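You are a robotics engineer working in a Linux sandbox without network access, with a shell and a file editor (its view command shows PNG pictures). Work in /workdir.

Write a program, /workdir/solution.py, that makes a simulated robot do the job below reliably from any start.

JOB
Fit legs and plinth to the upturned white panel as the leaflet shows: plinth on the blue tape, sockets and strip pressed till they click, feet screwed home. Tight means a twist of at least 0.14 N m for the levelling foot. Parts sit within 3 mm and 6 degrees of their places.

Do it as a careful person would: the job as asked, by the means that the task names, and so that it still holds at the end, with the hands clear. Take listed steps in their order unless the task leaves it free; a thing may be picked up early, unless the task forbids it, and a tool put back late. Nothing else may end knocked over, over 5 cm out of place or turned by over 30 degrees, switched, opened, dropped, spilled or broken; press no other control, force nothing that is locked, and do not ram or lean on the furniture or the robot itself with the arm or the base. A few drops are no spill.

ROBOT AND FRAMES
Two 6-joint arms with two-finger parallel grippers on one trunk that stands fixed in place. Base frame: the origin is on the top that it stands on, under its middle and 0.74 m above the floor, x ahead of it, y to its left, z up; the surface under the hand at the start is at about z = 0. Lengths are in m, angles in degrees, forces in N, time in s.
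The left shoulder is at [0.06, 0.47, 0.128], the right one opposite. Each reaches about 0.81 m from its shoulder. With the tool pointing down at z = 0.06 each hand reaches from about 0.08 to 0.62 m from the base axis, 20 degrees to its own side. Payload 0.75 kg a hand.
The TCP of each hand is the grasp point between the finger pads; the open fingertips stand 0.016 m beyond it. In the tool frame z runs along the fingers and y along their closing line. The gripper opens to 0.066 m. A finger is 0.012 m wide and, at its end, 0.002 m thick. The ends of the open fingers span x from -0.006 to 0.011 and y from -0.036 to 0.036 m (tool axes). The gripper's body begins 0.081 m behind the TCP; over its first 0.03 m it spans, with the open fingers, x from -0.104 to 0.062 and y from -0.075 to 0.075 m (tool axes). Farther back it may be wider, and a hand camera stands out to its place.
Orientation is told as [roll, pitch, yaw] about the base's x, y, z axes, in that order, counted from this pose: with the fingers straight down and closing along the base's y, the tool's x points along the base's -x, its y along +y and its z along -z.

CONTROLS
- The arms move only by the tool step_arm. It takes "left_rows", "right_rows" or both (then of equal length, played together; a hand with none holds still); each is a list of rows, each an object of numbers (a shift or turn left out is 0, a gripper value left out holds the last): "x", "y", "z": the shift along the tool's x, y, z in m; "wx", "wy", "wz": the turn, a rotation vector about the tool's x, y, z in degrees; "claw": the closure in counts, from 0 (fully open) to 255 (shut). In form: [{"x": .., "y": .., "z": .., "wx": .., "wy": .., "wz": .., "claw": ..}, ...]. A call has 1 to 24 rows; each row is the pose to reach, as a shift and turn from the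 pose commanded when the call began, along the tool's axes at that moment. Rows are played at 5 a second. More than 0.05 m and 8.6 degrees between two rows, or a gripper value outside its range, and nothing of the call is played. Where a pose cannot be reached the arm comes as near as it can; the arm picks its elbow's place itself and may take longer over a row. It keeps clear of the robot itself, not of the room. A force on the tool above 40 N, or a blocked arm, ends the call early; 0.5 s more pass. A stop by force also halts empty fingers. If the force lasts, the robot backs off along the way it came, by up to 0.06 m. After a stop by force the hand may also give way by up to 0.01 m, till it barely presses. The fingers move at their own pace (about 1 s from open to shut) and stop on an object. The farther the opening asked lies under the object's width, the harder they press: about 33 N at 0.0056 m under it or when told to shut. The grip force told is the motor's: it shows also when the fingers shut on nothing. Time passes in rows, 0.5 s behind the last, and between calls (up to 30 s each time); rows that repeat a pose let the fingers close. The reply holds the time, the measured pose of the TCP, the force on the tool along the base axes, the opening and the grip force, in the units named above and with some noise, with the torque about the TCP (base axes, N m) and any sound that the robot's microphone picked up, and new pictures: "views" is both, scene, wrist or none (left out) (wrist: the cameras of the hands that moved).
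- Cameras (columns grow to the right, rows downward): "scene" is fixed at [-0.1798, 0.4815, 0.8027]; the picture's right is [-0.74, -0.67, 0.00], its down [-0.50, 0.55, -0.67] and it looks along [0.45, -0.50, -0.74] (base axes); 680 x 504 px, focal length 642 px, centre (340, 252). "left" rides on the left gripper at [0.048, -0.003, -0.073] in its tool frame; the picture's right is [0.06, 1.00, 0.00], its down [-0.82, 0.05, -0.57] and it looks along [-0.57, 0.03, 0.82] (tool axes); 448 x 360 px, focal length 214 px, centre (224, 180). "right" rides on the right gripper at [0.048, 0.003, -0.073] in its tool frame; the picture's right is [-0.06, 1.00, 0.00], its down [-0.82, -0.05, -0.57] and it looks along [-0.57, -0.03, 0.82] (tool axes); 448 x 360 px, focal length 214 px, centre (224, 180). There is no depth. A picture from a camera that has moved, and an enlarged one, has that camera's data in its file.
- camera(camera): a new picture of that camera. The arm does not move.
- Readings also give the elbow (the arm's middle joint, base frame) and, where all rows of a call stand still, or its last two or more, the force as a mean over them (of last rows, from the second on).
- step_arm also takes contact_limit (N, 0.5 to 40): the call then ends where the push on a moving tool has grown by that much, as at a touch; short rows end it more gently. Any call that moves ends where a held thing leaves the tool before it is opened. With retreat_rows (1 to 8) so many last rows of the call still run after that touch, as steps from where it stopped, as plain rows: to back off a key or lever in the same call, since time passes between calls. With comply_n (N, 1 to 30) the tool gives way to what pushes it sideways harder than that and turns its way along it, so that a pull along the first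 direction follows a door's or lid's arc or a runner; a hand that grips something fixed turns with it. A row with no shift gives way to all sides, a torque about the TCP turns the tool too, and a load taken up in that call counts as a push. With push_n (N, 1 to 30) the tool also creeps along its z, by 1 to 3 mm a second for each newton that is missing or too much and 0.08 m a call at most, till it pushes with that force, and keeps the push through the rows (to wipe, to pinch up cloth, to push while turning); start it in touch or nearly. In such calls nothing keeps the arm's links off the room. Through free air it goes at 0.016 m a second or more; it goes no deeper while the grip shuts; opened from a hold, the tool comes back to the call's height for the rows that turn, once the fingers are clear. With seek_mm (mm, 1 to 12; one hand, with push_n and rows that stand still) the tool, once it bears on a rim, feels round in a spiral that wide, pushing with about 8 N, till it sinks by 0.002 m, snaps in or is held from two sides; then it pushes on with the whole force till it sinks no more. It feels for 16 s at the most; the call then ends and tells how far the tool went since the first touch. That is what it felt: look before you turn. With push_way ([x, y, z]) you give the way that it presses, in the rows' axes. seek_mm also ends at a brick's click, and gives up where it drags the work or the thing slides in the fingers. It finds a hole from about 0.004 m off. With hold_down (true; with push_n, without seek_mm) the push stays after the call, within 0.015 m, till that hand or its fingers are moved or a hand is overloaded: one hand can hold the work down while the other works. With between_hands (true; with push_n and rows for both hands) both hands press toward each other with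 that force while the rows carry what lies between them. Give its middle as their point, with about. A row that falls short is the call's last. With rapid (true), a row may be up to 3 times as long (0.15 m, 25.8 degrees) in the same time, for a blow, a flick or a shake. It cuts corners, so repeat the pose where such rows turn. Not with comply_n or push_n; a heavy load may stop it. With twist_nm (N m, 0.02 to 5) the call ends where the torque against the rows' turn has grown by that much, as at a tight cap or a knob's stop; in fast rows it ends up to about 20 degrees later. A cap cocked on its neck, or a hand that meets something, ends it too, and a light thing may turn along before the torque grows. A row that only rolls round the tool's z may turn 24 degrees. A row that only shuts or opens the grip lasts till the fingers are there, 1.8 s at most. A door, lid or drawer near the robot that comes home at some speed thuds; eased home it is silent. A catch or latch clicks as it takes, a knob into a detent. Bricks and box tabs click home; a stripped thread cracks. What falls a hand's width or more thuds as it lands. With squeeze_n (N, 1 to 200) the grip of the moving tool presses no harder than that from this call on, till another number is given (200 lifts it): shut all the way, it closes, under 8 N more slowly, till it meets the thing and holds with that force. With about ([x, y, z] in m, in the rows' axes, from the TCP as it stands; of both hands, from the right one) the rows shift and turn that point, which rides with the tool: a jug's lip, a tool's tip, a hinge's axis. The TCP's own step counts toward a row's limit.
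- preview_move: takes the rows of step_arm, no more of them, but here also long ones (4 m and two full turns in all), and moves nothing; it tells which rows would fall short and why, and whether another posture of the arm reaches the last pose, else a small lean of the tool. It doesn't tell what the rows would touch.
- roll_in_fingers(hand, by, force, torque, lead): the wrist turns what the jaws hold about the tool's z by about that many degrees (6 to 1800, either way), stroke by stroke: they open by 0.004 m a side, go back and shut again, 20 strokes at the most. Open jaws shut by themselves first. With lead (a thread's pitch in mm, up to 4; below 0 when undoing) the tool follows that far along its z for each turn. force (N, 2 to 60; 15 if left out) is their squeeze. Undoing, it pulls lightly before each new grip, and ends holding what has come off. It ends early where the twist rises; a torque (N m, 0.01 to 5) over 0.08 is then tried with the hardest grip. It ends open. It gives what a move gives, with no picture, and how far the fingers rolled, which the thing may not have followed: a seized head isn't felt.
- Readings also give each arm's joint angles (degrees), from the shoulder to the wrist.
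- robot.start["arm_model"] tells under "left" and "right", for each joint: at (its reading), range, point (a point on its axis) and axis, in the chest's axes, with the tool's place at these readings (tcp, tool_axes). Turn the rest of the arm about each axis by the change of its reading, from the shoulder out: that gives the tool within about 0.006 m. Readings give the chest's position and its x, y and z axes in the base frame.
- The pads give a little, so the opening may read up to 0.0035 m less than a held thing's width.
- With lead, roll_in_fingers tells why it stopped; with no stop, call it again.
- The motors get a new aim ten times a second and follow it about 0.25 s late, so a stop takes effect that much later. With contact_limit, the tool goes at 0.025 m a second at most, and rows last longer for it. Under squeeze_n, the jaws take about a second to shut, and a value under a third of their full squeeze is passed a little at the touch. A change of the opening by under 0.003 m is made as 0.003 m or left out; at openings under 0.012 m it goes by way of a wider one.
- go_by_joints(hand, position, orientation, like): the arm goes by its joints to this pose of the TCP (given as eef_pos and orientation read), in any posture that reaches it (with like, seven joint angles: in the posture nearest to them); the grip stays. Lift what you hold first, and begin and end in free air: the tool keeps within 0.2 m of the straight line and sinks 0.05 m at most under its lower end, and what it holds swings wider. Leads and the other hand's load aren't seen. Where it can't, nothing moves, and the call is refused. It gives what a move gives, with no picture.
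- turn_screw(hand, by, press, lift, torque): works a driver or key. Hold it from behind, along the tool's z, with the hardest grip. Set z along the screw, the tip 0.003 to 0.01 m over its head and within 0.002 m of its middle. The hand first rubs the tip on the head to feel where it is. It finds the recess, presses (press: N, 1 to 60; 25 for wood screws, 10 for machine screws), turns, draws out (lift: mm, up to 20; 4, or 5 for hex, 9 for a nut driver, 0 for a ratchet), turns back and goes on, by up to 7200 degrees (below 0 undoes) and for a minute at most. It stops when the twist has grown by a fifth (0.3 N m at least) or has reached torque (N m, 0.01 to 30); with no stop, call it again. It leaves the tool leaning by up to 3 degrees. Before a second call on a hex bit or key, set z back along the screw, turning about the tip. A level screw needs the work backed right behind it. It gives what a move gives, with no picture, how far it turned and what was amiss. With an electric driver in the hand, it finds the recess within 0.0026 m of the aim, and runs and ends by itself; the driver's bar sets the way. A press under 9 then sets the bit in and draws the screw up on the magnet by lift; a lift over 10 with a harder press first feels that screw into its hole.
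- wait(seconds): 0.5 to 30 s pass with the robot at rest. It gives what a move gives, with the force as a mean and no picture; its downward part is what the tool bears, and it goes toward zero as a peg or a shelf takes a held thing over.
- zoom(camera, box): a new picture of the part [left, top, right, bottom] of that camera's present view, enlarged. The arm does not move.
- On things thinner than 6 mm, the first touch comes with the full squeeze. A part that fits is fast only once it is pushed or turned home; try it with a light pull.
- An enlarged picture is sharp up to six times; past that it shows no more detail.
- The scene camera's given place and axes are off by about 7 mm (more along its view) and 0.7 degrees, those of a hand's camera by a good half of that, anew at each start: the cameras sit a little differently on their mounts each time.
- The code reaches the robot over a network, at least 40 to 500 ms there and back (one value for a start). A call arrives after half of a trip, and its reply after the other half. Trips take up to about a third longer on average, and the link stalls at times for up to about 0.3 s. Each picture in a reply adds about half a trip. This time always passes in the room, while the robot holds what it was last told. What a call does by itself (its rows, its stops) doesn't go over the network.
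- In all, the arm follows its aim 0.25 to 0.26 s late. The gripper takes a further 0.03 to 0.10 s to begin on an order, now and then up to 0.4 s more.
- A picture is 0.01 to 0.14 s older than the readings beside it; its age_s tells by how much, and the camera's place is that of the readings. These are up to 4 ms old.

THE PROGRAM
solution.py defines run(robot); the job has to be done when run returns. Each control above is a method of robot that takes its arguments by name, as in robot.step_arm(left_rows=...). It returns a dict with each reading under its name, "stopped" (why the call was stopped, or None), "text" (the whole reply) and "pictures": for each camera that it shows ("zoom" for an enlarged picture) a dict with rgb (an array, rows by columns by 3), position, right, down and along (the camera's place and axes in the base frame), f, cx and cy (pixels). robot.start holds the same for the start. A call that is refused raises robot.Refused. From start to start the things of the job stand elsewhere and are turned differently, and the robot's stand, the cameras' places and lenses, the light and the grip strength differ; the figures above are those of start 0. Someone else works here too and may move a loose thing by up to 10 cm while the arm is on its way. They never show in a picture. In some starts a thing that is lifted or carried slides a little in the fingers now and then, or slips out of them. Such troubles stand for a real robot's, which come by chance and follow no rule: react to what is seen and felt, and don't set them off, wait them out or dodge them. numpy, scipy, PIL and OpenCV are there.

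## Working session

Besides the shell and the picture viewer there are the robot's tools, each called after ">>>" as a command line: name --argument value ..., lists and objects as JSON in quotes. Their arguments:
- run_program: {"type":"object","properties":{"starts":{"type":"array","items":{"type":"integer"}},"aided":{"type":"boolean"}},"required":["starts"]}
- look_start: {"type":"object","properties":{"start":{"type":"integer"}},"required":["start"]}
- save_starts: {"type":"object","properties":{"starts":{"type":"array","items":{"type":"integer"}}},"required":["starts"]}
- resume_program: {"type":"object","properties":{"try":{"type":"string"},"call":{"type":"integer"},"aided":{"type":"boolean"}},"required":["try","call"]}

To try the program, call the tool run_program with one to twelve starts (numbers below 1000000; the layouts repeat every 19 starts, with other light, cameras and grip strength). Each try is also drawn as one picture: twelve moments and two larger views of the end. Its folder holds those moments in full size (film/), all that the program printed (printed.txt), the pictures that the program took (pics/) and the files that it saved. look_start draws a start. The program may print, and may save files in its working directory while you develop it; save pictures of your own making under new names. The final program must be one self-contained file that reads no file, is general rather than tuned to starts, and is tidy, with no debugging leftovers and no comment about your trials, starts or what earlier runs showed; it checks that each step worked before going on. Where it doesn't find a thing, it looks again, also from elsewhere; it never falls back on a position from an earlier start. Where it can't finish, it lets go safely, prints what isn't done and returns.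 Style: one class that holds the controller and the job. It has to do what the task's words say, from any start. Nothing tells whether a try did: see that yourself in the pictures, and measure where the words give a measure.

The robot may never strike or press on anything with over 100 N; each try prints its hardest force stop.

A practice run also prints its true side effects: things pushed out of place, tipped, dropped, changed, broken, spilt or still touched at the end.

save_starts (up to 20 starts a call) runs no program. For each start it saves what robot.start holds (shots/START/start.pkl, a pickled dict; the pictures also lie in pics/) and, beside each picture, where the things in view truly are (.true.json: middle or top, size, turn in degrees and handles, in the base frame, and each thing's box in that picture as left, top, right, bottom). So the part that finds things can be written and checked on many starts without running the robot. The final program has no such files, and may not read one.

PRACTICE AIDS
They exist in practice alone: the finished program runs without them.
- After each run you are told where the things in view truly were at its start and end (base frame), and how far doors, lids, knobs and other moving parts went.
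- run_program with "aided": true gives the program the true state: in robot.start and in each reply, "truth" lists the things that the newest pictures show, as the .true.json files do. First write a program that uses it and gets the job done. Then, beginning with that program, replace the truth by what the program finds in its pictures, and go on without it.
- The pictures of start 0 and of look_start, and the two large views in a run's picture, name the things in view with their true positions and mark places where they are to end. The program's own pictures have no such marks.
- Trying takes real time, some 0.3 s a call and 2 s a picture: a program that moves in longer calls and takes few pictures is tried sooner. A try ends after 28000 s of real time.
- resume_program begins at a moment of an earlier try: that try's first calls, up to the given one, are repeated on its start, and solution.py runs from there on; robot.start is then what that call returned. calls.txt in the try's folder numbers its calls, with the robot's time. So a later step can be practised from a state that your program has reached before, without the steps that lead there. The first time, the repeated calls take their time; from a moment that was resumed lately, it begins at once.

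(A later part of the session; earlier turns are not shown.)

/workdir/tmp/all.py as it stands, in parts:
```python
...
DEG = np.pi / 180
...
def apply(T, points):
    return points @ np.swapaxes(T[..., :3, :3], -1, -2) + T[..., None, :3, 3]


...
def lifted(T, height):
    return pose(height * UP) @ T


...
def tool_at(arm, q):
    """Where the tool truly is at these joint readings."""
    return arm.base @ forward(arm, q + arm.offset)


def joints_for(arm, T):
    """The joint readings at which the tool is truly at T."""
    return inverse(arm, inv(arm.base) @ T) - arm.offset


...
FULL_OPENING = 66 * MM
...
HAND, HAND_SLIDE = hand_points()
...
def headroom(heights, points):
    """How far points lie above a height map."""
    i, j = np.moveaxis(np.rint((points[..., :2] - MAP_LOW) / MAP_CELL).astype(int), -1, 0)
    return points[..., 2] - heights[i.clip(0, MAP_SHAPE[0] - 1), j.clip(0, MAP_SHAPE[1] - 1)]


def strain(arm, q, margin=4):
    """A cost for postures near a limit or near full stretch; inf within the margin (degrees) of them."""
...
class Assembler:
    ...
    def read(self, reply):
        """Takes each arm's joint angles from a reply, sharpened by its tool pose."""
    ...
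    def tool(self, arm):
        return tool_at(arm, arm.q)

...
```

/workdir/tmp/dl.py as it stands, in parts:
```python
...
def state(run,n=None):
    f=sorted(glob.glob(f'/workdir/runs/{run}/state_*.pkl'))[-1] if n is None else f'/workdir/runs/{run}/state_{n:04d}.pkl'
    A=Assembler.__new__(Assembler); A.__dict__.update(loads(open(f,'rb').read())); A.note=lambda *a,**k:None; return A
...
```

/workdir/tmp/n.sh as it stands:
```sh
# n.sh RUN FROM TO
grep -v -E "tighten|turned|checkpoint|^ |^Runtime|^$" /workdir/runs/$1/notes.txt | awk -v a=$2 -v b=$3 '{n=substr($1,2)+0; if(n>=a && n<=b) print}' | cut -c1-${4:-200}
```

>>> run_program --starts '[38,39,40,41,42,43,44,45,46,47]'

```text
start 38: the program ran to its end; ended at 533 s after 313 calls; force stops 0; side effects: none; picture: runs/032_start38/film.png
truly, at the start (base frame, m): slim unit floor panel middle [0.298, 0.008, 0.009], turned -90.0 degrees; square leg middle [0.264, 0.209, 0.06], turned -89.0 degrees; square leg middle [0.262, -0.185, 0.06], turned -89.0 degrees; square leg middle [0.262, 0.293, 0.06], turned -89.0 degrees; square leg middle [0.263, -0.269, 0.06], turned -89.0 degrees; red plinth collar middle [0.405, -0.183, 0.031], turned -89.0 degrees; red plinth collar middle [0.406, -0.267, 0.031], turned -89.0 degrees; notched green plinth middle [0.299, -0.359, 0.066], turned 1.0 degrees; vent grille middle [0.408, 0.255, 0.045], turned -89.0 degrees; leg socket middle [0.194, 0.207, 0.031], turned -89.0 degrees; levelling foot middle [0.334, 0.211, 0.021], turned -89.0 degrees; leg socket middle [0.192, -0.186, 0.031], turned -89.0 degrees; levelling foot middle [0.332, -0.184, 0.021], turned -89.0 degrees; leg socket middle [0.192, 0.291, 0.031], turned -89.0 degrees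; levelling foot middle [0.332, 0.295, 0.021], turned -89.0 degrees; leg socket middle [0.119, -0.212, 0.018], turned -61.0 degrees
truly, at the end (base frame, m): slim unit floor panel middle [0.294, 0.009, 0.009], turned -90.0 degrees; square leg middle [0.224, 0.1, 0.064], turned -90.0 degrees; square leg middle [0.223, -0.08, 0.064], turned -90.0 degrees; square leg middle [0.365, 0.099, 0.064], turned -91.0 degrees; square leg middle [0.363, -0.081, 0.064], turned -90.0 degrees; red plinth collar middle [0.217, -0.08, 0.055], turned -90.0 degrees; red plinth collar middle [0.217, 0.1, 0.055], turned -90.0 degrees; notched green plinth middle [0.299, -0.359, 0.066], turned 1.0 degrees; vent grille middle [0.408, 0.255, 0.045], turned -89.0 degrees; leg socket middle [0.225, 0.1, 0.027], turned -90.0 degrees; levelling foot middle [0.334, 0.211, 0.021], turned -89.0 degrees; leg socket middle [0.224, -0.08, 0.027], turned -91.0 degrees; levelling foot middle [0.332, -0.184, 0.021], turned -89.0 degrees; leg socket middle [0.365, 0.099, 0.027], turned -91.0 degrees; levelling foot middle [0.332, 0.295, 0.021], turned -89.0 degrees; leg socket middle [0.364, -0.081, 0.027], turned 89.0 degrees
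Setback: the right arm has no clear way
Setback: the right arm has no clear way
Setback: the right arm has no clear way
Setback: the right arm has no clear way
Setback: the right arm has no clear way
Setback: the right arm has no clear way
Setback: the right arm has no clear way
Setback: the right arm has no clear way
Setback: the right arm has no clear way
Not fitted: 4 x foot, 1 x plinth, 1 x grille, 1 x strip

start 39: the program ran to its end; ended at 1636 s after 807 calls; force stops 0; side effects: none; picture: runs/032_start39/film.png
truly, at the start (base frame, m): slim unit floor panel middle [0.309, -0.052, 0.009], turned -177.0 degrees; square leg middle [0.303, 0.183, 0.06], turned -91.0 degrees; square leg middle [0.302, -0.243, 0.06], turned -92.0 degrees; square leg middle [0.304, 0.267, 0.06], turned -91.0 degrees; square leg middle [0.298, -0.327, 0.06], turned -92.0 degrees; red plinth collar middle [0.445, -0.249, 0.031], turned -92.0 degrees; red plinth collar middle [0.441, -0.333, 0.031], turned -92.0 degrees; notched green plinth middle [0.329, -0.418, 0.066], turned -2.0 degrees; vent grille middle [0.449, 0.223, 0.045], turned -91.0 degrees; leg socket middle [0.192, 0.126, 0.018], turned 155.0 degrees; levelling foot middle [0.375, 0.129, 0.014], turned 160.0 degrees; leg socket middle [0.167, -0.244, 0.018], turned -110.0 degrees; levelling foot middle [0.371, -0.246, 0.021], turned -92.0 degrees; leg socket middle [0.234, 0.268, 0.031], turned -91.0 degrees; levelling foot middle [0.374, 0.266, 0.021], turned -91.0 degrees; leg socket middle [0.228, -0.324, 0.031], turned -92.0 degrees
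truly, at the end (base frame, m): slim unit floor panel middle [0.307, -0.057, 0.009], turned -178.0 degrees; square leg middle [0.215, 0.01, 0.064], turned -89.0 degrees; square leg middle [0.219, -0.129, 0.064], turned 1.0 degrees; square leg middle [0.395, 0.015, 0.064], turned -179.0 degrees; red plinth collar middle [0.396, 0.022, 0.055], turned -179.0 degrees; red plinth collar middle [0.216, 0.017, 0.055], turned -180.0 degrees; notched green plinth middle [0.305, 0.049, 0.062], turned -178.0 degrees; leg socket middle [0.399, -0.125, 0.027], turned -177.0 degrees; leg socket middle [0.215, 0.011, 0.027], turned -178.0 degrees; leg socket middle [0.219, -0.129, 0.027], turned -179.0 degrees; levelling foot middle [0.219, -0.129, 0.1], turned -85.0 degrees; pink polishing cloth middle [0.378, 0.507, 0.016], its own corners [[0.252, 0.471, 0.002], [0.348, 0.524, 0.001], [0.471, 0.617, 0.001], [0.434, 0.442, 0.001]], 24% lying open; right leg parts board middle [0.333, -0.332, 0.018], turned -92.0 degrees; left leg parts board middle [0.339, 0.271, 0.02], turned -91.0 degrees; orange crew t-shirt middle [0.602, 0.462, 0.044], its own corners (two of the hem, then the upper outer ends) [[0.508, 0.455, 0.004], [0.613, 0.481, 0.002], [0.521, 0.334, 0.012], [0.533, 0.522, 0.001]], the middle of its top edge [0.712, 0.431, 0.004], 12% lying open
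Setback: the collar is not where it was
The plinth stands 2.2 mm from its place.
The plinth stands 1.0 mm from its place.
All parts are fitted.

start 40: the program ran to its end; ended at 1465 s after 795 calls; force stops 0; side effects: none; picture: runs/032_start40/film.png
truly, at the start (base frame, m): slim unit floor panel middle [0.358, 0.01, 0.009], turned 90.0 degrees; square leg middle [0.3, 0.229, 0.06], turned -89.0 degrees; square leg middle [0.307, -0.181, 0.06], turned -89.0 degrees; square leg middle [0.298, 0.313, 0.06], turned -89.0 degrees; square leg middle [0.308, -0.265, 0.06], turned -89.0 degrees; red plinth collar middle [0.451, -0.18, 0.031], turned -89.0 degrees; red plinth collar middle [0.452, -0.264, 0.031], turned -89.0 degrees; notched green plinth middle [0.344, -0.355, 0.066], turned 1.0 degrees; vent grille middle [0.444, 0.274, 0.045], turned -89.0 degrees; leg socket middle [0.23, 0.227, 0.031], turned -89.0 degrees; levelling foot middle [0.37, 0.23, 0.021], turned -89.0 degrees; leg socket middle [0.237, -0.182, 0.031], turned -89.0 degrees; levelling foot middle [0.377, -0.181, 0.021], turned -89.0 degrees; leg socket middle [0.228, 0.311, 0.031], turned -89.0 degrees; levelling foot middle [0.368, 0.314, 0.021], turned -89.0 degrees; leg socket middle [0.238, -0.266, 0.031], turned -89.0 degrees
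truly, at the end (base frame, m): slim unit floor panel middle [0.355, 0.012, 0.009], turned 91.0 degrees; square leg middle [0.284, 0.101, 0.064], turned -89.0 degrees; square leg middle [0.287, -0.079, 0.064], turned -91.0 degrees; square leg middle [0.424, 0.104, 0.064], turned -179.0 degrees; square leg middle [0.427, -0.076, 0.064], turned 1.0 degrees; red plinth collar middle [0.434, -0.076, 0.055], turned 91.0 degrees; red plinth collar middle [0.431, 0.104, 0.055], turned 91.0 degrees; notched green plinth middle [0.463, 0.014, 0.062], turned 91.0 degrees; vent grille middle [0.466, 0.013, 0.083], turned -89.0 degrees; leg socket middle [0.284, 0.101, 0.027], turned -89.0 degrees; levelling foot middle [0.424, 0.104, 0.1], turned -124.0 degrees; leg socket middle [0.287, -0.079, 0.027], turned -89.0 degrees; levelling foot middle [0.427, -0.076, 0.1], turned -71.0 degrees; leg socket middle [0.424, 0.103, 0.027], turned -89.0 degrees; levelling foot middle [0.284, 0.101, 0.1], turned -110.0 degrees; leg socket middle [0.427, -0.076, 0.027], turned -90.0 degrees
The plinth stands 2.8 mm from its place.
The plinth stands 1.1 mm from its place.
All parts are fitted.

start 41: the program ran to its end; ended at 1423 s after 771 calls; force stops 0; side effects: none; picture: runs/032_start41/film.png
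truly, at the start (base frame, m): slim unit floor panel middle [0.327, -0.04, 0.009], turned -84.0 degrees; square leg middle [0.311, 0.165, 0.06], turned -89.0 degrees; square leg middle [0.326, -0.239, 0.06], turned -91.0 degrees; square leg middle [0.309, 0.249, 0.06], turned -89.0 degrees; square leg middle [0.324, -0.323, 0.06], turned -91.0 degrees; red plinth collar middle [0.469, -0.243, 0.031], turned -91.0 degrees; red plinth collar middle [0.467, -0.327, 0.031], turned -91.0 degrees; notched green plinth middle [0.357, -0.414, 0.066], turned -1.0 degrees; vent grille middle [0.455, 0.21, 0.045], turned -89.0 degrees; leg socket middle [0.241, 0.163, 0.031], turned -89.0 degrees; leg socket middle [0.173, -0.235, 0.019], turned 156.0 degrees; levelling foot middle [0.396, -0.241, 0.021], turned -91.0 degrees; leg socket middle [0.239, 0.247, 0.031], turned -89.0 degrees; levelling foot middle [0.379, 0.25, 0.021], turned -89.0 degrees; leg socket middle [0.254, -0.322, 0.031], turned -91.0 degrees; levelling foot middle [0.394, -0.325, 0.021], turned -91.0 degrees
truly, at the end (base frame, m): slim unit floor panel middle [0.321, -0.038, 0.009], turned -85.0 degrees; square leg middle [0.382, 0.058, 0.064], turned -86.0 degrees; square leg middle [0.26, -0.134, 0.064], turned 5.0 degrees; square leg middle [0.243, 0.045, 0.064], turned -175.0 degrees; square leg middle [0.399, -0.121, 0.064], turned -86.0 degrees; red plinth collar middle [0.236, 0.045, 0.055], turned -85.0 degrees; notched green plinth middle [0.214, -0.048, 0.062], turned -84.0 degrees; vent grille middle [0.21, -0.049, 0.083], turned -85.0 degrees; leg socket middle [0.243, 0.046, 0.027], turned -85.0 degrees; levelling foot middle [0.382, 0.058, 0.1], turned -174.0 degrees; levelling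 foot middle [0.399, -0.121, 0.1], turned -67.0 degrees; leg socket middle [0.383, 0.058, 0.027], turned -85.0 degrees; levelling foot middle [0.243, 0.045, 0.1], turned -121.0 degrees; leg socket middle [0.399, -0.121, 0.027], turned 95.0 degrees; levelling foot middle [0.26, -0.134, 0.1], turned -72.0 degrees; plinth sealing strip middle [0.21, -0.048, 0.107], turned -85.0 degrees
Setback: the socket slipped out of the fingers
The plinth stands 1.2 mm from its place.
All parts are fitted.

start 42: the program ran to its end; ended at 1435 s after 763 calls; force stops 0; side effects: none; picture: runs/032_start42/film.png
truly, at the start (base frame, m): slim unit floor panel middle [0.352, -0.047, 0.009], turned -90.0 degrees; square leg middle [0.312, 0.174, 0.06], turned -83.0 degrees; square leg middle [0.313, -0.239, 0.06], turned -90.0 degrees; square leg middle [0.301, 0.257, 0.06], turned -83.0 degrees; square leg middle [0.313, -0.323, 0.06], turned -90.0 degrees; red plinth collar middle [0.457, -0.239, 0.031], turned -90.0 degrees; red plinth collar middle [0.456, -0.323, 0.031], turned -90.0 degrees; notched green plinth middle [0.348, -0.413, 0.066], turned 0.0 degrees; vent grille middle [0.45, 0.233, 0.045], turned -83.0 degrees; leg socket middle [0.242, 0.165, 0.031], turned -83.0 degrees; levelling foot middle [0.381, 0.182, 0.021], turned -83.0 degrees; leg socket middle [0.243, -0.239, 0.031], turned -90.0 degrees; levelling foot middle [0.383, -0.239, 0.021], turned -90.0 degrees; leg socket middle [0.232, 0.248, 0.031], turned -83.0 degrees; levelling foot middle [0.371, 0.266, 0.021], turned -83.0 degrees; leg socket middle [0.174, -0.264, 0.019], turned 11.0 degrees
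truly, at the end (base frame, m): slim unit floor panel middle [0.348, -0.048, 0.009], turned -91.0 degrees; square leg middle [0.28, 0.043, 0.064], turned -92.0 degrees; square leg middle [0.277, -0.137, 0.064], turned -93.0 degrees; square leg middle [0.42, 0.04, 0.064], turned -92.0 degrees; square leg middle [0.417, -0.14, 0.064], turned -3.0 degrees; red plinth collar middle [0.271, -0.136, 0.055], turned -93.0 degrees; red plinth collar middle [0.274, 0.044, 0.055], turned -92.0 degrees; notched green plinth middle [0.243, -0.046, 0.062], turned -91.0 degrees; vent grille middle [0.239, -0.045, 0.083], turned -91.0 degrees; leg socket middle [0.28, 0.043, 0.027], turned -91.0 degrees; levelling foot middle [0.28, 0.043, 0.1], turned -138.0 degrees; leg socket middle [0.277, -0.137, 0.027], turned -92.0 degrees; levelling foot middle [0.417, -0.14, 0.1], turned -68.0 degrees; leg socket middle [0.42, 0.04, 0.027], turned -92.0 degrees; levelling foot middle [0.42, 0.04, 0.1], turned -97.0 degrees; leg socket middle [0.417, -0.14, 0.027], turned -92.0 degrees
The plinth stands 2.4 mm from its place.
The plinth stands 0.9 mm from its place.
All parts are fitted.

start 43: the program ran to its end; ended at 1775 s after 796 calls; force stops 0; side effects: none; picture: runs/032_start43/film.png
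truly, at the start (base frame, m): slim unit floor panel middle [0.321, -0.032, 0.009], turned -92.0 degrees; square leg middle [0.315, 0.172, 0.06], turned -90.0 degrees; square leg middle [0.319, -0.232, 0.06], turned -89.0 degrees; square leg middle [0.315, 0.256, 0.06], turned -90.0 degrees; square leg middle [0.32, -0.316, 0.06], turned -89.0 degrees; red plinth collar middle [0.462, -0.229, 0.031], turned -89.0 degrees; red plinth collar middle [0.464, -0.313, 0.031], turned -89.0 degrees; notched green plinth middle [0.357, -0.405, 0.066], turned 1.0 degrees; vent grille middle [0.46, 0.214, 0.045], turned -90.0 degrees; leg socket middle [0.245, 0.172, 0.031], turned -90.0 degrees; levelling foot middle [0.385, 0.172, 0.021], turned -90.0 degrees; leg socket middle [0.249, -0.233, 0.031], turned -89.0 degrees; levelling foot middle [0.388, -0.23, 0.021], turned -89.0 degrees; leg socket middle [0.245, 0.256, 0.031], turned -90.0 degrees; levelling foot middle [0.385, 0.256, 0.021], turned -90.0 degrees; leg socket middle [0.177, -0.268, 0.018], turned -49.0 degrees
truly, at the end (base frame, m): slim unit floor panel middle [0.321, -0.032, 0.009], turned -92.0 degrees; square leg middle [0.387, -0.125, 0.064], turned -93.0 degrees; notched green plinth middle [0.215, -0.028, 0.062], turned -92.0 degrees; vent grille middle [0.211, -0.028, 0.083], turned -91.0 degrees; levelling foot middle [0.394, 0.055, 0.1], turned -145.0 degrees; levelling foot middle [0.387, -0.125, 0.1], turned -88.0 degrees; levelling foot middle [0.254, 0.06, 0.1], turned -120.0 degrees; leg socket middle [0.387, -0.125, 0.027], turned -91.0 degrees; levelling foot middle [0.248, -0.12, 0.101], turned 29.0 degrees; plinth sealing strip middle [0.211, -0.028, 0.107], turned -91.0 degrees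; pink polishing cloth middle [0.378, 0.507, 0.016], its own corners [[0.252, 0.471, 0.002], [0.348, 0.524, 0.001], [0.471, 0.617, 0.001], [0.434, 0.442, 0.001]], 24% lying open; right leg parts board middle [0.355, -0.319, 0.018], turned -89.0 degrees; left leg parts board middle [0.35, 0.26, 0.02], turned -90.0 degrees; orange crew t-shirt middle [0.602, 0.462, 0.044], its own corners (two of the hem, then the upper outer ends) [[0.508, 0.455, 0.004], [0.613, 0.481, 0.002], [0.521, 0.334, 0.012], [0.533, 0.522, 0.001]], the middle of its top edge [0.712, 0.431, 0.004], 12% lying open
Setback: the plinth does not go home
The plinth stands 1.7 mm from its place.
The plinth stands 0.5 mm from its place.
All parts are fitted.

start 44: the program ran to its end; ended at 1370 s after 751 calls; force stops 0; side effects: none; picture: runs/032_start44/film.png
truly, at the start (base frame, m): slim unit floor panel middle [0.346, -0.028, 0.009], turned 93.0 degrees; square leg middle [0.323, 0.169, 0.06], turned -89.0 degrees; square leg middle [0.315, -0.232, 0.06], turned -90.0 degrees; square leg middle [0.323, 0.253, 0.06], turned -89.0 degrees; square leg middle [0.315, -0.316, 0.06], turned -90.0 degrees; red plinth collar middle [0.458, -0.232, 0.031], turned -90.0 degrees; red plinth collar middle [0.458, -0.316, 0.031], turned -90.0 degrees; notched green plinth middle [0.35, -0.406, 0.066], turned 0.0 degrees; vent grille middle [0.468, 0.212, 0.045], turned -89.0 degrees; leg socket middle [0.253, 0.168, 0.031], turned -89.0 degrees; levelling foot middle [0.393, 0.17, 0.021], turned -89.0 degrees; leg socket middle [0.171, -0.222, 0.019], turned -66.0 degrees; levelling foot middle [0.385, -0.232, 0.021], turned -90.0 degrees; leg socket middle [0.253,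 0.252, 0.031], turned -89.0 degrees; levelling foot middle [0.393, 0.254, 0.021], turned -89.0 degrees; leg socket middle [0.172, -0.294, 0.018], turned 78.0 degrees
truly, at the end (base frame, m): slim unit floor panel middle [0.343, -0.026, 0.009], turned 93.0 degrees; square leg middle [0.269, 0.06, 0.064], turned -89.0 degrees; square leg middle [0.278, -0.119, 0.064], turned 1.0 degrees; square leg middle [0.409, 0.068, 0.064], turned -177.0 degrees; square leg middle [0.418, -0.112, 0.064], turned -87.0 degrees; red plinth collar middle [0.425, -0.112, 0.055], turned 93.0 degrees; red plinth collar middle [0.416, 0.068, 0.055], turned 93.0 degrees; notched green plinth middle [0.45, -0.021, 0.062], turned 93.0 degrees; vent grille middle [0.454, -0.021, 0.083], turned -87.0 degrees; leg socket middle [0.269, 0.06, 0.027], turned -87.0 degrees; levelling foot middle [0.409, 0.068, 0.1], turned -108.0 degrees; leg socket middle [0.278, -0.119, 0.027], turned -87.0 degrees; levelling foot middle [0.418, -0.112, 0.1], turned -73.0 degrees; leg socket middle [0.409, 0.067, 0.027], turned -87.0 degrees; levelling foot middle [0.269, 0.06, 0.101], turned -117.0 degrees; leg socket middle [0.418, -0.112, 0.027], turned -88.0 degrees
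The plinth stands 2.8 mm from its place.
The plinth stands 1.1 mm from its place.
All parts are fitted.

start 45: the program ran to its end; ended at 1432 s after 721 calls; force stops 0; side effects: none; picture: runs/032_start45/film.png
truly, at the start (base frame, m): slim unit floor panel middle [0.338, -0.039, 0.009], turned -94.0 degrees; square leg middle [0.316, 0.166, 0.06], turned -88.0 degrees; square leg middle [0.315, -0.232, 0.06], turned -90.0 degrees; square leg middle [0.313, 0.25, 0.06], turned -88.0 degrees; square leg middle [0.315, -0.316, 0.06], turned -90.0 degrees; red plinth collar middle [0.458, -0.232, 0.031], turned -90.0 degrees; red plinth collar middle [0.458, -0.316, 0.031], turned -90.0 degrees; notched green plinth middle [0.35, -0.406, 0.066], turned 0.0 degrees; vent grille middle [0.459, 0.213, 0.045], turned -88.0 degrees; leg socket middle [0.246, 0.164, 0.031], turned -88.0 degrees; levelling foot middle [0.386, 0.168, 0.021], turned -88.0 degrees; leg socket middle [0.166, -0.261, 0.019], turned -62.0 degrees; levelling foot middle [0.385, -0.232, 0.021], turned -90.0 degrees; leg socket middle [0.243, 0.247, 0.031], turned -88.0 degrees; levelling foot middle [0.383, 0.252, 0.021], turned -88.0 degrees; leg socket middle [0.245, -0.316, 0.031], turned -90.0 degrees
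truly, at the end (base frame, m): slim unit floor panel middle [0.336, -0.038, 0.009], turned -93.0 degrees; square leg middle [0.272, 0.056, 0.064], turned -93.0 degrees; square leg middle [0.412, 0.048, 0.064], turned -95.0 degrees; square leg middle [0.401, -0.131, 0.064], turned -4.0 degrees; notched green plinth middle [0.23, -0.032, 0.062], turned -93.0 degrees; vent grille middle [0.226, -0.032, 0.083], turned -93.0 degrees; levelling foot middle [0.272, 0.056, 0.1], turned -155.0 degrees; leg socket middle [0.261, -0.123, 0.027], turned 87.0 degrees; leg socket middle [0.412, 0.048, 0.027], turned -93.0 degrees; levelling foot middle [0.412, 0.048, 0.1], turned -99.0 degrees; leg socket middle [0.401, -0.132, 0.027], turned 87.0 degrees; levelling foot middle [0.262, -0.124, 0.1], turned 13.0 degrees; plinth sealing strip middle [0.226, -0.032, 0.107], turned -93.0 degrees; pink polishing cloth middle [0.378, 0.507, 0.016], its own corners [[0.252, 0.471, 0.002], [0.348, 0.524, 0.001], [0.471, 0.617, 0.001], [0.434, 0.442, 0.001]], 24% lying open; right leg parts board middle [0.35, -0.32, 0.018], turned -90.0 degrees; left leg parts board middle [0.347, 0.255, 0.02], turned -88.0 degrees
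The plinth stands 1.8 mm from its place.
The plinth stands 1.0 mm from its place.
All parts are fitted.

start 46: the program ran to its end; ended at 1779 s after 835 calls; force stops 0; side effects: none; picture: runs/032_start46/film.png
truly, at the start (base frame, m): slim unit floor panel middle [0.33, -0.03, 0.009], turned -90.0 degrees; square leg middle [0.314, 0.165, 0.06], turned -85.0 degrees; square leg middle [0.315, -0.232, 0.06], turned -90.0 degrees; square leg middle [0.307, 0.248, 0.06], turned -85.0 degrees; square leg middle [0.315, -0.316, 0.06], turned -90.0 degrees; red plinth collar middle [0.458, -0.232, 0.031], turned -90.0 degrees; red plinth collar middle [0.458, -0.316, 0.031], turned -90.0 degrees; notched green plinth middle [0.35, -0.406, 0.066], turned 0.0 degrees; vent grille middle [0.455, 0.219, 0.045], turned -85.0 degrees; leg socket middle [0.244, 0.159, 0.031], turned -85.0 degrees; levelling foot middle [0.384, 0.17, 0.021], turned -85.0 degrees; leg socket middle [0.18, -0.235, 0.018], turned -102.0 degrees; levelling foot middle [0.385, -0.232, 0.021], turned -90.0 degrees; leg socket middle [0.237, 0.242, 0.031], turned -85.0 degrees; levelling foot middle [0.377, 0.254, 0.021], turned -85.0 degrees; leg socket middle [0.245, -0.316, 0.031], turned -90.0 degrees
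truly, at the end (base frame, m): slim unit floor panel middle [0.328, -0.03, 0.009], turned -90.0 degrees; square leg middle [0.259, 0.06, 0.064], turned -90.0 degrees; square leg middle [0.257, -0.12, 0.064], turned -1.0 degrees; square leg middle [0.399, 0.059, 0.064], turned -91.0 degrees; square leg middle [0.398, -0.121, 0.064], turned -3.0 degrees; red plinth collar middle [0.253, 0.06, 0.055], turned -91.0 degrees; notched green plinth middle [0.221, -0.029, 0.062], turned -91.0 degrees; vent grille middle [0.218, -0.029, 0.083], turned -91.0 degrees; leg socket middle [0.259, 0.06, 0.027], turned 90.0 degrees; levelling foot middle [0.399, 0.059, 0.101], turned -139.0 degrees; leg socket middle [0.398, -0.121, 0.027], turned 89.0 degrees; levelling foot middle [0.398, -0.121, 0.101], turned -70.0 degrees; leg socket middle [0.399, 0.059, 0.027], turned -90.0 degrees; levelling foot middle [0.259, 0.06, 0.101], turned -125.0 degrees; levelling foot middle [0.257, -0.12, 0.101], turned -78.0 degrees; plinth sealing strip middle [0.217, -0.029, 0.107], turned -91.0 degrees
Setback: the grille does not go home
The plinth stands 1.4 mm from its place.
The plinth stands 1.0 mm from its place.
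All parts are fitted.

start 47: the program ran to its end; ended at 1411 s after 777 calls; force stops 0; side effects: none; picture: runs/032_start47/film.png
truly, at the start (base frame, m): slim unit floor panel middle [0.324, -0.037, 0.009], turned -94.0 degrees; square leg middle [0.309, 0.172, 0.06], turned -94.0 degrees; square leg middle [0.313, -0.239, 0.06], turned -94.0 degrees; square leg middle [0.315, 0.256, 0.06], turned -94.0 degrees; square leg middle [0.308, -0.323, 0.06], turned -94.0 degrees; red plinth collar middle [0.457, -0.248, 0.031], turned -94.0 degrees; red plinth collar middle [0.451, -0.332, 0.031], turned -94.0 degrees; notched green plinth middle [0.338, -0.415, 0.066], turned -4.0 degrees; vent grille middle [0.457, 0.205, 0.045], turned -94.0 degrees; leg socket middle [0.24, 0.177, 0.031], turned -94.0 degrees; levelling foot middle [0.379, 0.168, 0.021], turned -94.0 degrees; leg socket middle [0.244, -0.235, 0.031], turned -94.0 degrees; levelling foot middle [0.383, -0.244, 0.021], turned -94.0 degrees; leg socket middle [0.245, 0.261, 0.031], turned -94.0 degrees; levelling foot middle [0.385, 0.252, 0.021], turned -94.0 degrees; leg socket middle [0.168, -0.321, 0.018], turned 55.0 degrees
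truly, at the end (base frame, m): slim unit floor panel middle [0.322, -0.036, 0.009], turned -94.0 degrees; square leg middle [0.259, 0.059, 0.064], turned -96.0 degrees; square leg middle [0.385, -0.131, 0.064], turned -7.0 degrees; square leg middle [0.398, 0.048, 0.064], turned 175.0 degrees; square leg middle [0.245, -0.12, 0.064], turned -6.0 degrees; red plinth collar middle [0.239, -0.12, 0.055], turned -97.0 degrees; red plinth collar middle [0.253, 0.06, 0.055], turned -97.0 degrees; notched green plinth middle [0.216, -0.027, 0.062], turned -95.0 degrees; vent grille middle [0.213, -0.027, 0.083], turned -94.0 degrees; leg socket middle [0.259, 0.059, 0.027], turned -94.0 degrees; levelling foot middle [0.398, 0.048, 0.1], turned -136.0 degrees; levelling foot middle [0.385, -0.131, 0.1], turned -104.0 degrees; leg socket middle [0.399, 0.048, 0.027], turned -95.0 degrees; levelling foot middle [0.259, 0.059, 0.101], turned -115.0 degrees; leg socket middle [0.385, -0.131, 0.027], turned -95.0 degrees; levelling foot middle [0.245, -0.12, 0.1], turned -87.0 degrees
The plinth stands 2.6 mm from its place.
The plinth stands 1.0 mm from its place.
All parts are fitted.
```

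```bash
cd /workdir; tail -60 runs/032_start38/notes.txt | cut -c1-220 | head -90; ls runs/032_start38 | tail -20
```

```text
    ~~~~~~~~~^^^^^
  File "solution.py", line 1088, in park
    self.travel(arm, rest_pose(arm))
    ~~~~~~~~~~~^^^^^^^^^^^^^^^^^^^^^
  File "solution.py", line 1079, in travel
    raise RuntimeError("the %s arm has no clear way" % arm.name)
RuntimeError: the right arm has no clear way

[301 522s] checkpoint
[303 524s] SETBACK why=Traceback (most recent call last):
  File "solution.py", line 1729, in fill_one
    self.take_stock(slots)
    ~~~~~~~~~~~~~~~^^^^^^^
  File "solution.py", line 1245, in take_stock
    views = self.survey()
  File "solution.py", line 1208, in survey
    self.park(arm)
    ~~~~~~~~~^^^^^
  File "solution.py", line 1088, in park
    self.travel(arm, rest_pose(arm))
    ~~~~~~~~~~~^^^^^^^^^^^^^^^^^^^^^
  File "solution.py", line 1079, in travel
    raise RuntimeError("the %s arm has no clear way" % arm.name)
RuntimeError: the right arm has no clear way

[303 524s] checkpoint
[305 526s] SETBACK why=Traceback (most recent call last):
  File "solution.py", line 1729, in fill_one
    self.take_stock(slots)
    ~~~~~~~~~~~~~~~^^^^^^^
  File "solution.py", line 1245, in take_stock
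    views = self.survey()
  File "solution.py", line 1208, in survey
    self.park(arm)
    ~~~~~~~~~^^^^^
  File "solution.py", line 1088, in park
    self.travel(arm, rest_pose(arm))
    ~~~~~~~~~~~^^^^^^^^^^^^^^^^^^^^^
  File "solution.py", line 1079, in travel
    raise RuntimeError("the %s arm has no clear way" % arm.name)
RuntimeError: the right arm has no clear way

[305 526s] checkpoint
[307 528s] SETBACK why=Traceback (most recent call last):
  File "solution.py", line 1729, in fill_one
    self.take_stock(slots)
    ~~~~~~~~~~~~~~~^^^^^^^
  File "solution.py", line 1245, in take_stock
    views = self.survey()
  File "solution.py", line 1208, in survey
    self.park(arm)
    ~~~~~~~~~^^^^^
  File "solution.py", line 1088, in park
    self.travel(arm, rest_pose(arm))
    ~~~~~~~~~~~^^^^^^^^^^^^^^^^^^^^^
  File "solution.py", line 1079, in travel
    raise RuntimeError("the %s arm has no clear way" % arm.name)
RuntimeError: the right arm has no clear way

[307 528s] checkpoint
notes.txt
pics
printed.txt
solution.py
state_0084.pkl
state_0105.pkl
state_0131.pkl
state_0154.pkl
state_0180.pkl
state_0197.pkl
state_0213.pkl
state_0233.pkl
state_0251.pkl
state_0273.pkl
state_0297.pkl
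state_0299.pkl
state_0301.pkl
state_0303.pkl
state_0305.pkl
state_0307.pkl
```

View /workdir/runs/032_start38/film.png

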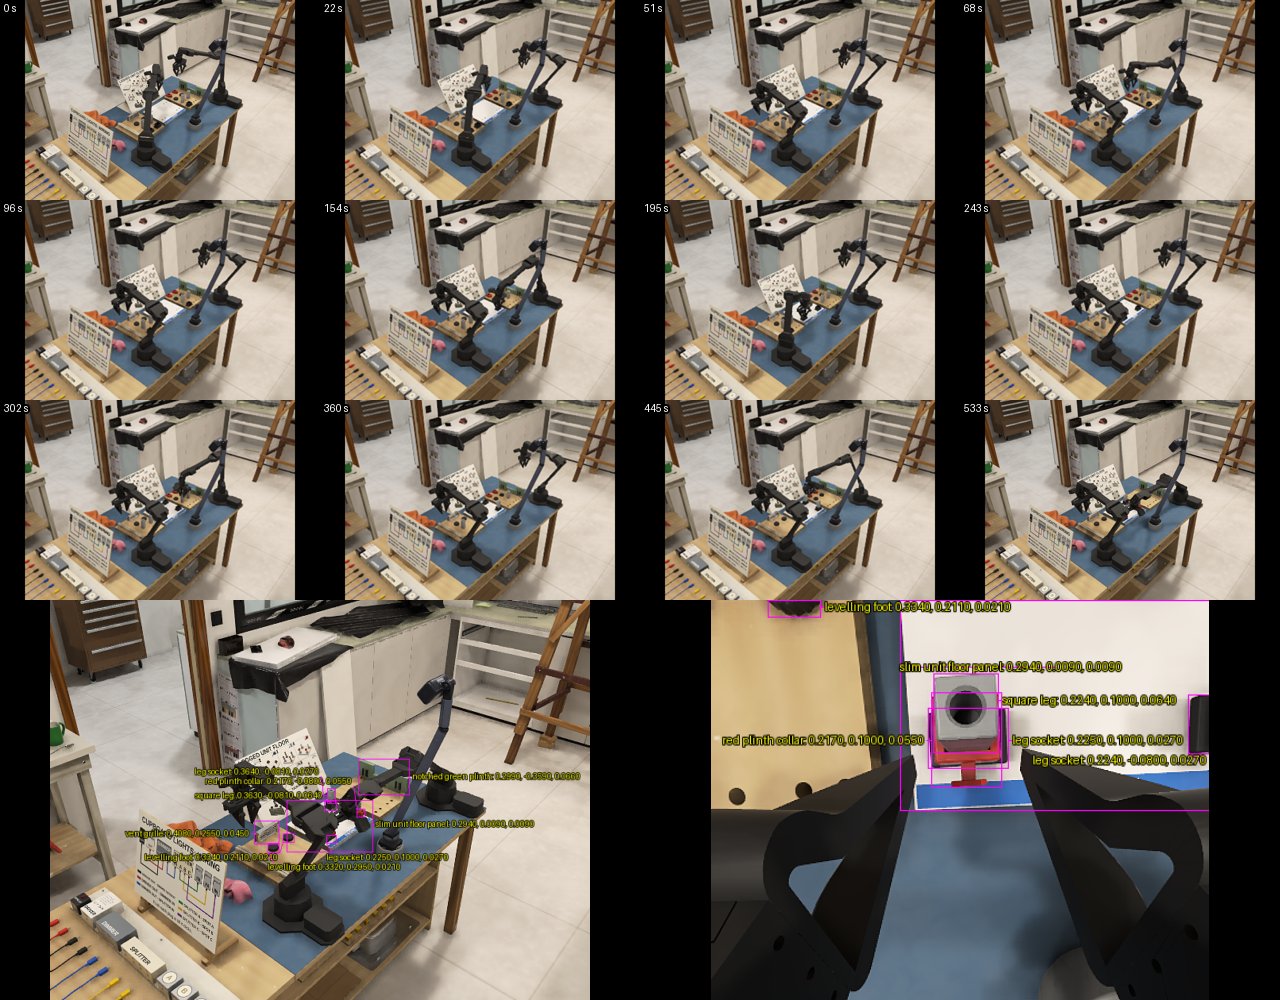

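```bash
cd /workdir; cat tmp/dl.py; cat > tmp/r1.py <<'E'
exec(open('tmp/dl.py').read())
np.set_printoptions(precision=1,suppress=True,linewidth=200)
A=state('032_start38',297); arm=A.arms['right']
print(arm.q/DEG, A.tool(arm)[:3,3]*1000, A.tool(arm)[:3,:3])
maps=A.maps(None)
points = HAND + HAND_SLIDE * FULL_OPENING
for m in (2,3):
  for ang in (0,2,4,7,10,14,19,25):
    q=arm.q-np.eye(6)[1]*ang*DEG
    P=apply(tool_at(arm,q),points); h=headroom(maps[m],P); i=h.argmin()
    print(m,'swing',ang,h.min()*1000,P[i]*1000,points[i]*1000)
  for hh in (0.03,0.06,0.09,0.13):
    q=joints_for(arm,lifted(A.tool(arm),hh))
    P=apply(tool_at(arm,q),points); h=headroom(maps[m],P); i=h.argmin()
    print(m,'up',hh,strain(arm,q),h.min()*1000,P[i]*1000,points[i]*1000)
E
export OMP_NUM_THREADS=1 OPENBLAS_NUM_THREADS=1; python3 tmp/r1.py; bash tmp/n.sh 032_start38 273 298
```

```text
exec(open('/workdir/tmp/lib.py').read())
exec(open('/workdir/src/x_dev.py').read())
def load(run,keep=None):
    log,views=loads(open(f'/workdir/runs/{run}/log.pkl','rb').read())
    pm=picmap(run)
    for v in views:
        if keep is None or keep(v.n):
            if not hasattr(v,'rgb'): v.rgb=loadpic(pm[v.n])['rgb']
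            develop(v,v.rgb); v.clear=finger_mask(v)
    return log,[v for v in views if keep is None or keep(v.n)]
def state(run,n=None):
    f=sorted(glob.glob(f'/workdir/runs/{run}/state_*.pkl'))[-1] if n is None else f'/workdir/runs/{run}/state_{n:04d}.pkl'
    A=Assembler.__new__(Assembler); A.__dict__.update(loads(open(f,'rb').read())); A.note=lambda *a,**k:None; return A
def shown(v,scale=1,gamma=1,r=None):
    items=getattr(v,'items',None)
    if items is None: items=[(k,T) for k,T,s in v.state[1]]+([(PANEL,v.state[0])] if v.state[0] is not None else [])
    im=draw(v,items,scale,gamma,r or int(8+3*scale)); cv2.putText(im,str(v.n),(4,16),0,0.6,(255,255,0),2); return im
def picmap(run):
    cams=[int(l.split()[0]) for l in open(f'/workdir/runs/{run}/calls.txt') if l.strip().endswith('camera')]
    pics=[f for f in sorted(glob.glob(f'/workdir/runs/{run}/pics/*.png'),key=lambda f:int(os.path.basename(f).split('_')[0])) if not os.path.basename(f).startswith('000')]
    return dict(zip(cams[-len(pics):],pics))
def reviewed(A,run,n,width):
    f=picmap(run)[n]; arm=A.arms['left' if 'left' in os.path.basename(f) else 'right']; arm.width=width; p=loadpic(f)
    v=A.make_view(arm,p); v.rgb=p['rgb']; v.n=n; return v
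[ 84.9  50.   38.7 -25.8  89.9 -88.8] [193.4 101.4 101.5] [[ 0.9  0.   0.5]
 [-0.  -1.   0. ]
 [ 0.5 -0.  -0.9]]
2 swing 0 -455.5251926209008 [ 32.2  70.9 156.5] [-113.    30.  -127.5]
2 swing 2 -436.8215427024139 [ 31.9  69.6 175.2] [-113.    30.  -127.5]
2 swing 4 -418.17408996972995 [ 31.6  67.7 193.8] [-113.    30.  -127.5]
2 swing 7 -409.68144426266775 [ 42.2  66.2 202.3] [-113.   30. -105.]
2 swing 10 -381.9216961800066 [ 41.6  61.6 230.1] [-113.   30. -105.]
2 swing 14 -345.351942071471 [ 40.6  53.4 266.6] [-113.   30. -105.]
2 swing 19 -300.60213913513945 [ 39.2  39.5 311.4] [-113.   30. -105.]
2 swing 25 -248.76219304482422 [ 37.2  17.7 363.2] [-113.   30. -105.]
2 up 0.03 0.5334702438387651 -425.52519262090084 [ 32.2  70.9 186.5] [-113.    30.  -127.5]
2 up 0.06 inf -395.5251926209008 [ 32.2  70.9 216.5] [-113.    30.  -127.5]
2 up 0.09 inf nan [nan nan nan] [-1.7 33.  16. ]
2 up 0.13 inf nan [nan nan nan] [-1.7 33.  16. ]
3 swing 0 -485.1012663098447 [ 43.3  71.1 136.9] [-113.   30. -105.]
3 swing 2 -466.35533695748006 [ 43.1  70.5 155.6] [-113.   30. -105.]
3 swing 4 -447.6416508711073 [ 42.8  69.2 174.4] [-113.   30. -105.]
3 swing 7 -419.6814347259246 [ 42.2  66.2 202.3] [-113.   30. -105.]
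3 swing 10 -391.92168664326346 [ 41.6  61.6 230.1] [-113.   30. -105.]
3 swing 14 -355.35193253472784 [ 40.6  53.4 266.6] [-113.   30. -105.]
3 swing 19 -310.6021295983963 [ 39.2  39.5 311.4] [-113.   30. -105.]
3 swing 25 -258.7621835080811 [ 37.2  17.7 363.2] [-113.   30. -105.]
3 up 0.03 0.5334702438387651 -455.10126630984473 [ 43.3  71.1 166.9] [-113.   30. -105.]
3 up 0.06 inf -425.10126630984473 [ 43.3  71.1 196.9] [-113.   30. -105.]
3 up 0.09 inf nan [nan nan nan] [-1.7 33.  16. ]
3 up 0.13 inf nan [nan nan nan] [-1.7 33.  16. ]
[273 0s] panel support=0.89 n=99 off=[-0.2  0.6  0.3 -0.   0.   0.3]
[273 0s] sits support=0.81 n=30 off=[-0.5 -0.2  0.2  0.6 -0.5  0.2]
[273 0s] MOVE collar cost=8.09 arm=right at=[ 414.5 -264.7   21.6] to=[223.6 100.5  46. ] stop=False
[275 0s] pick look merit=0.79 moved=[ 0.  -0.2  0.1  0.1 -0.  -0.4]
[280 485s] gripped width=34.7 miss=[ 0.2 -0.1 -0.3 -0.1 -0.2  0.4]
[283 0s] grasp firm=0.9 n=166 d=[-1.7  0.1 -0.1  0.1  0.  -0.2] tipped=0.89 t=0.13 slid=0.9 e=[-1.7  0.1 -0.1  0.1 -0.2 -0.2]
[283 0s] panel support=0.78 n=278 off=[-0.9  0.3  0.7  0.   0.   0.4]
[283 0s] hostraw off=[-0.   0.1 -0.2 -0.3  0.2  0.2]
[283 0s] host support=0.77 n=64 off=[ 0.2  0.5 -0.2 -0.3  0.2  0.2]
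[285 0s] grasp firm=0.89 n=166 d=[-1.7  0.2 -0.  -0.1 -0.  -0.2] tipped=0.9 t=-1.34 slid=0.91 e=[-1.6  0.2 -0.  -0.1 -1.2 -0.2]
[285 0s] panel support=0.89 n=58 off=[ 0.7 -0.1 -0.3 -0.  -0.   0. ]
[285 0s] hostraw off=[-0.1  0.1 -0.2 -0.2 -0.2  0.1]
[285 0s] host support=0.71 n=53 off=[-0.3  0.4 -0.2 -0.2 -0.2  0.1]
[292 506s] align miss=0.41 nudges=7
[292 506s] hover at=[-0.3 -0.3 59.  -0.3  0.5  0.2] F=[ 1.  10.1  2.5] width=34.7
[293 508s] sunk at=[  0.7  -0.3 -15.5  -0.6  -1.3   0.5] F=[ 1.3 10.7 -0.4] width=34.7
[294 512s] down at=[-1.2  0.  -0.3  0.1  0.2  0.3] F=[-0.5  7.7  7.7] width=34.9
[297 0s] panel support=0.95 n=78 off=[-0.5 -0.3  0.  -0.  -0.   0.1]
[297 0s] sits support=0.89 n=89 off=[-0.5 -0.2 -0.5  1.2 -0.5  0.1]
[297 0s] MOVE foot cost=0.44 arm=right at=[ 332.5 -182.4   21.6] to=[363.8 -78.6 101. ] stop=False
[297 0s] SETBACK why=  self.advance(slots)/workdir/tmp/all.py:848: RuntimeWarning: invalid value encountered in cast
  i, j = np.moveaxis(np.rint((points[..., :2] - MAP_LOW) / MAP_CELL).astype(int), -1, 0)
```

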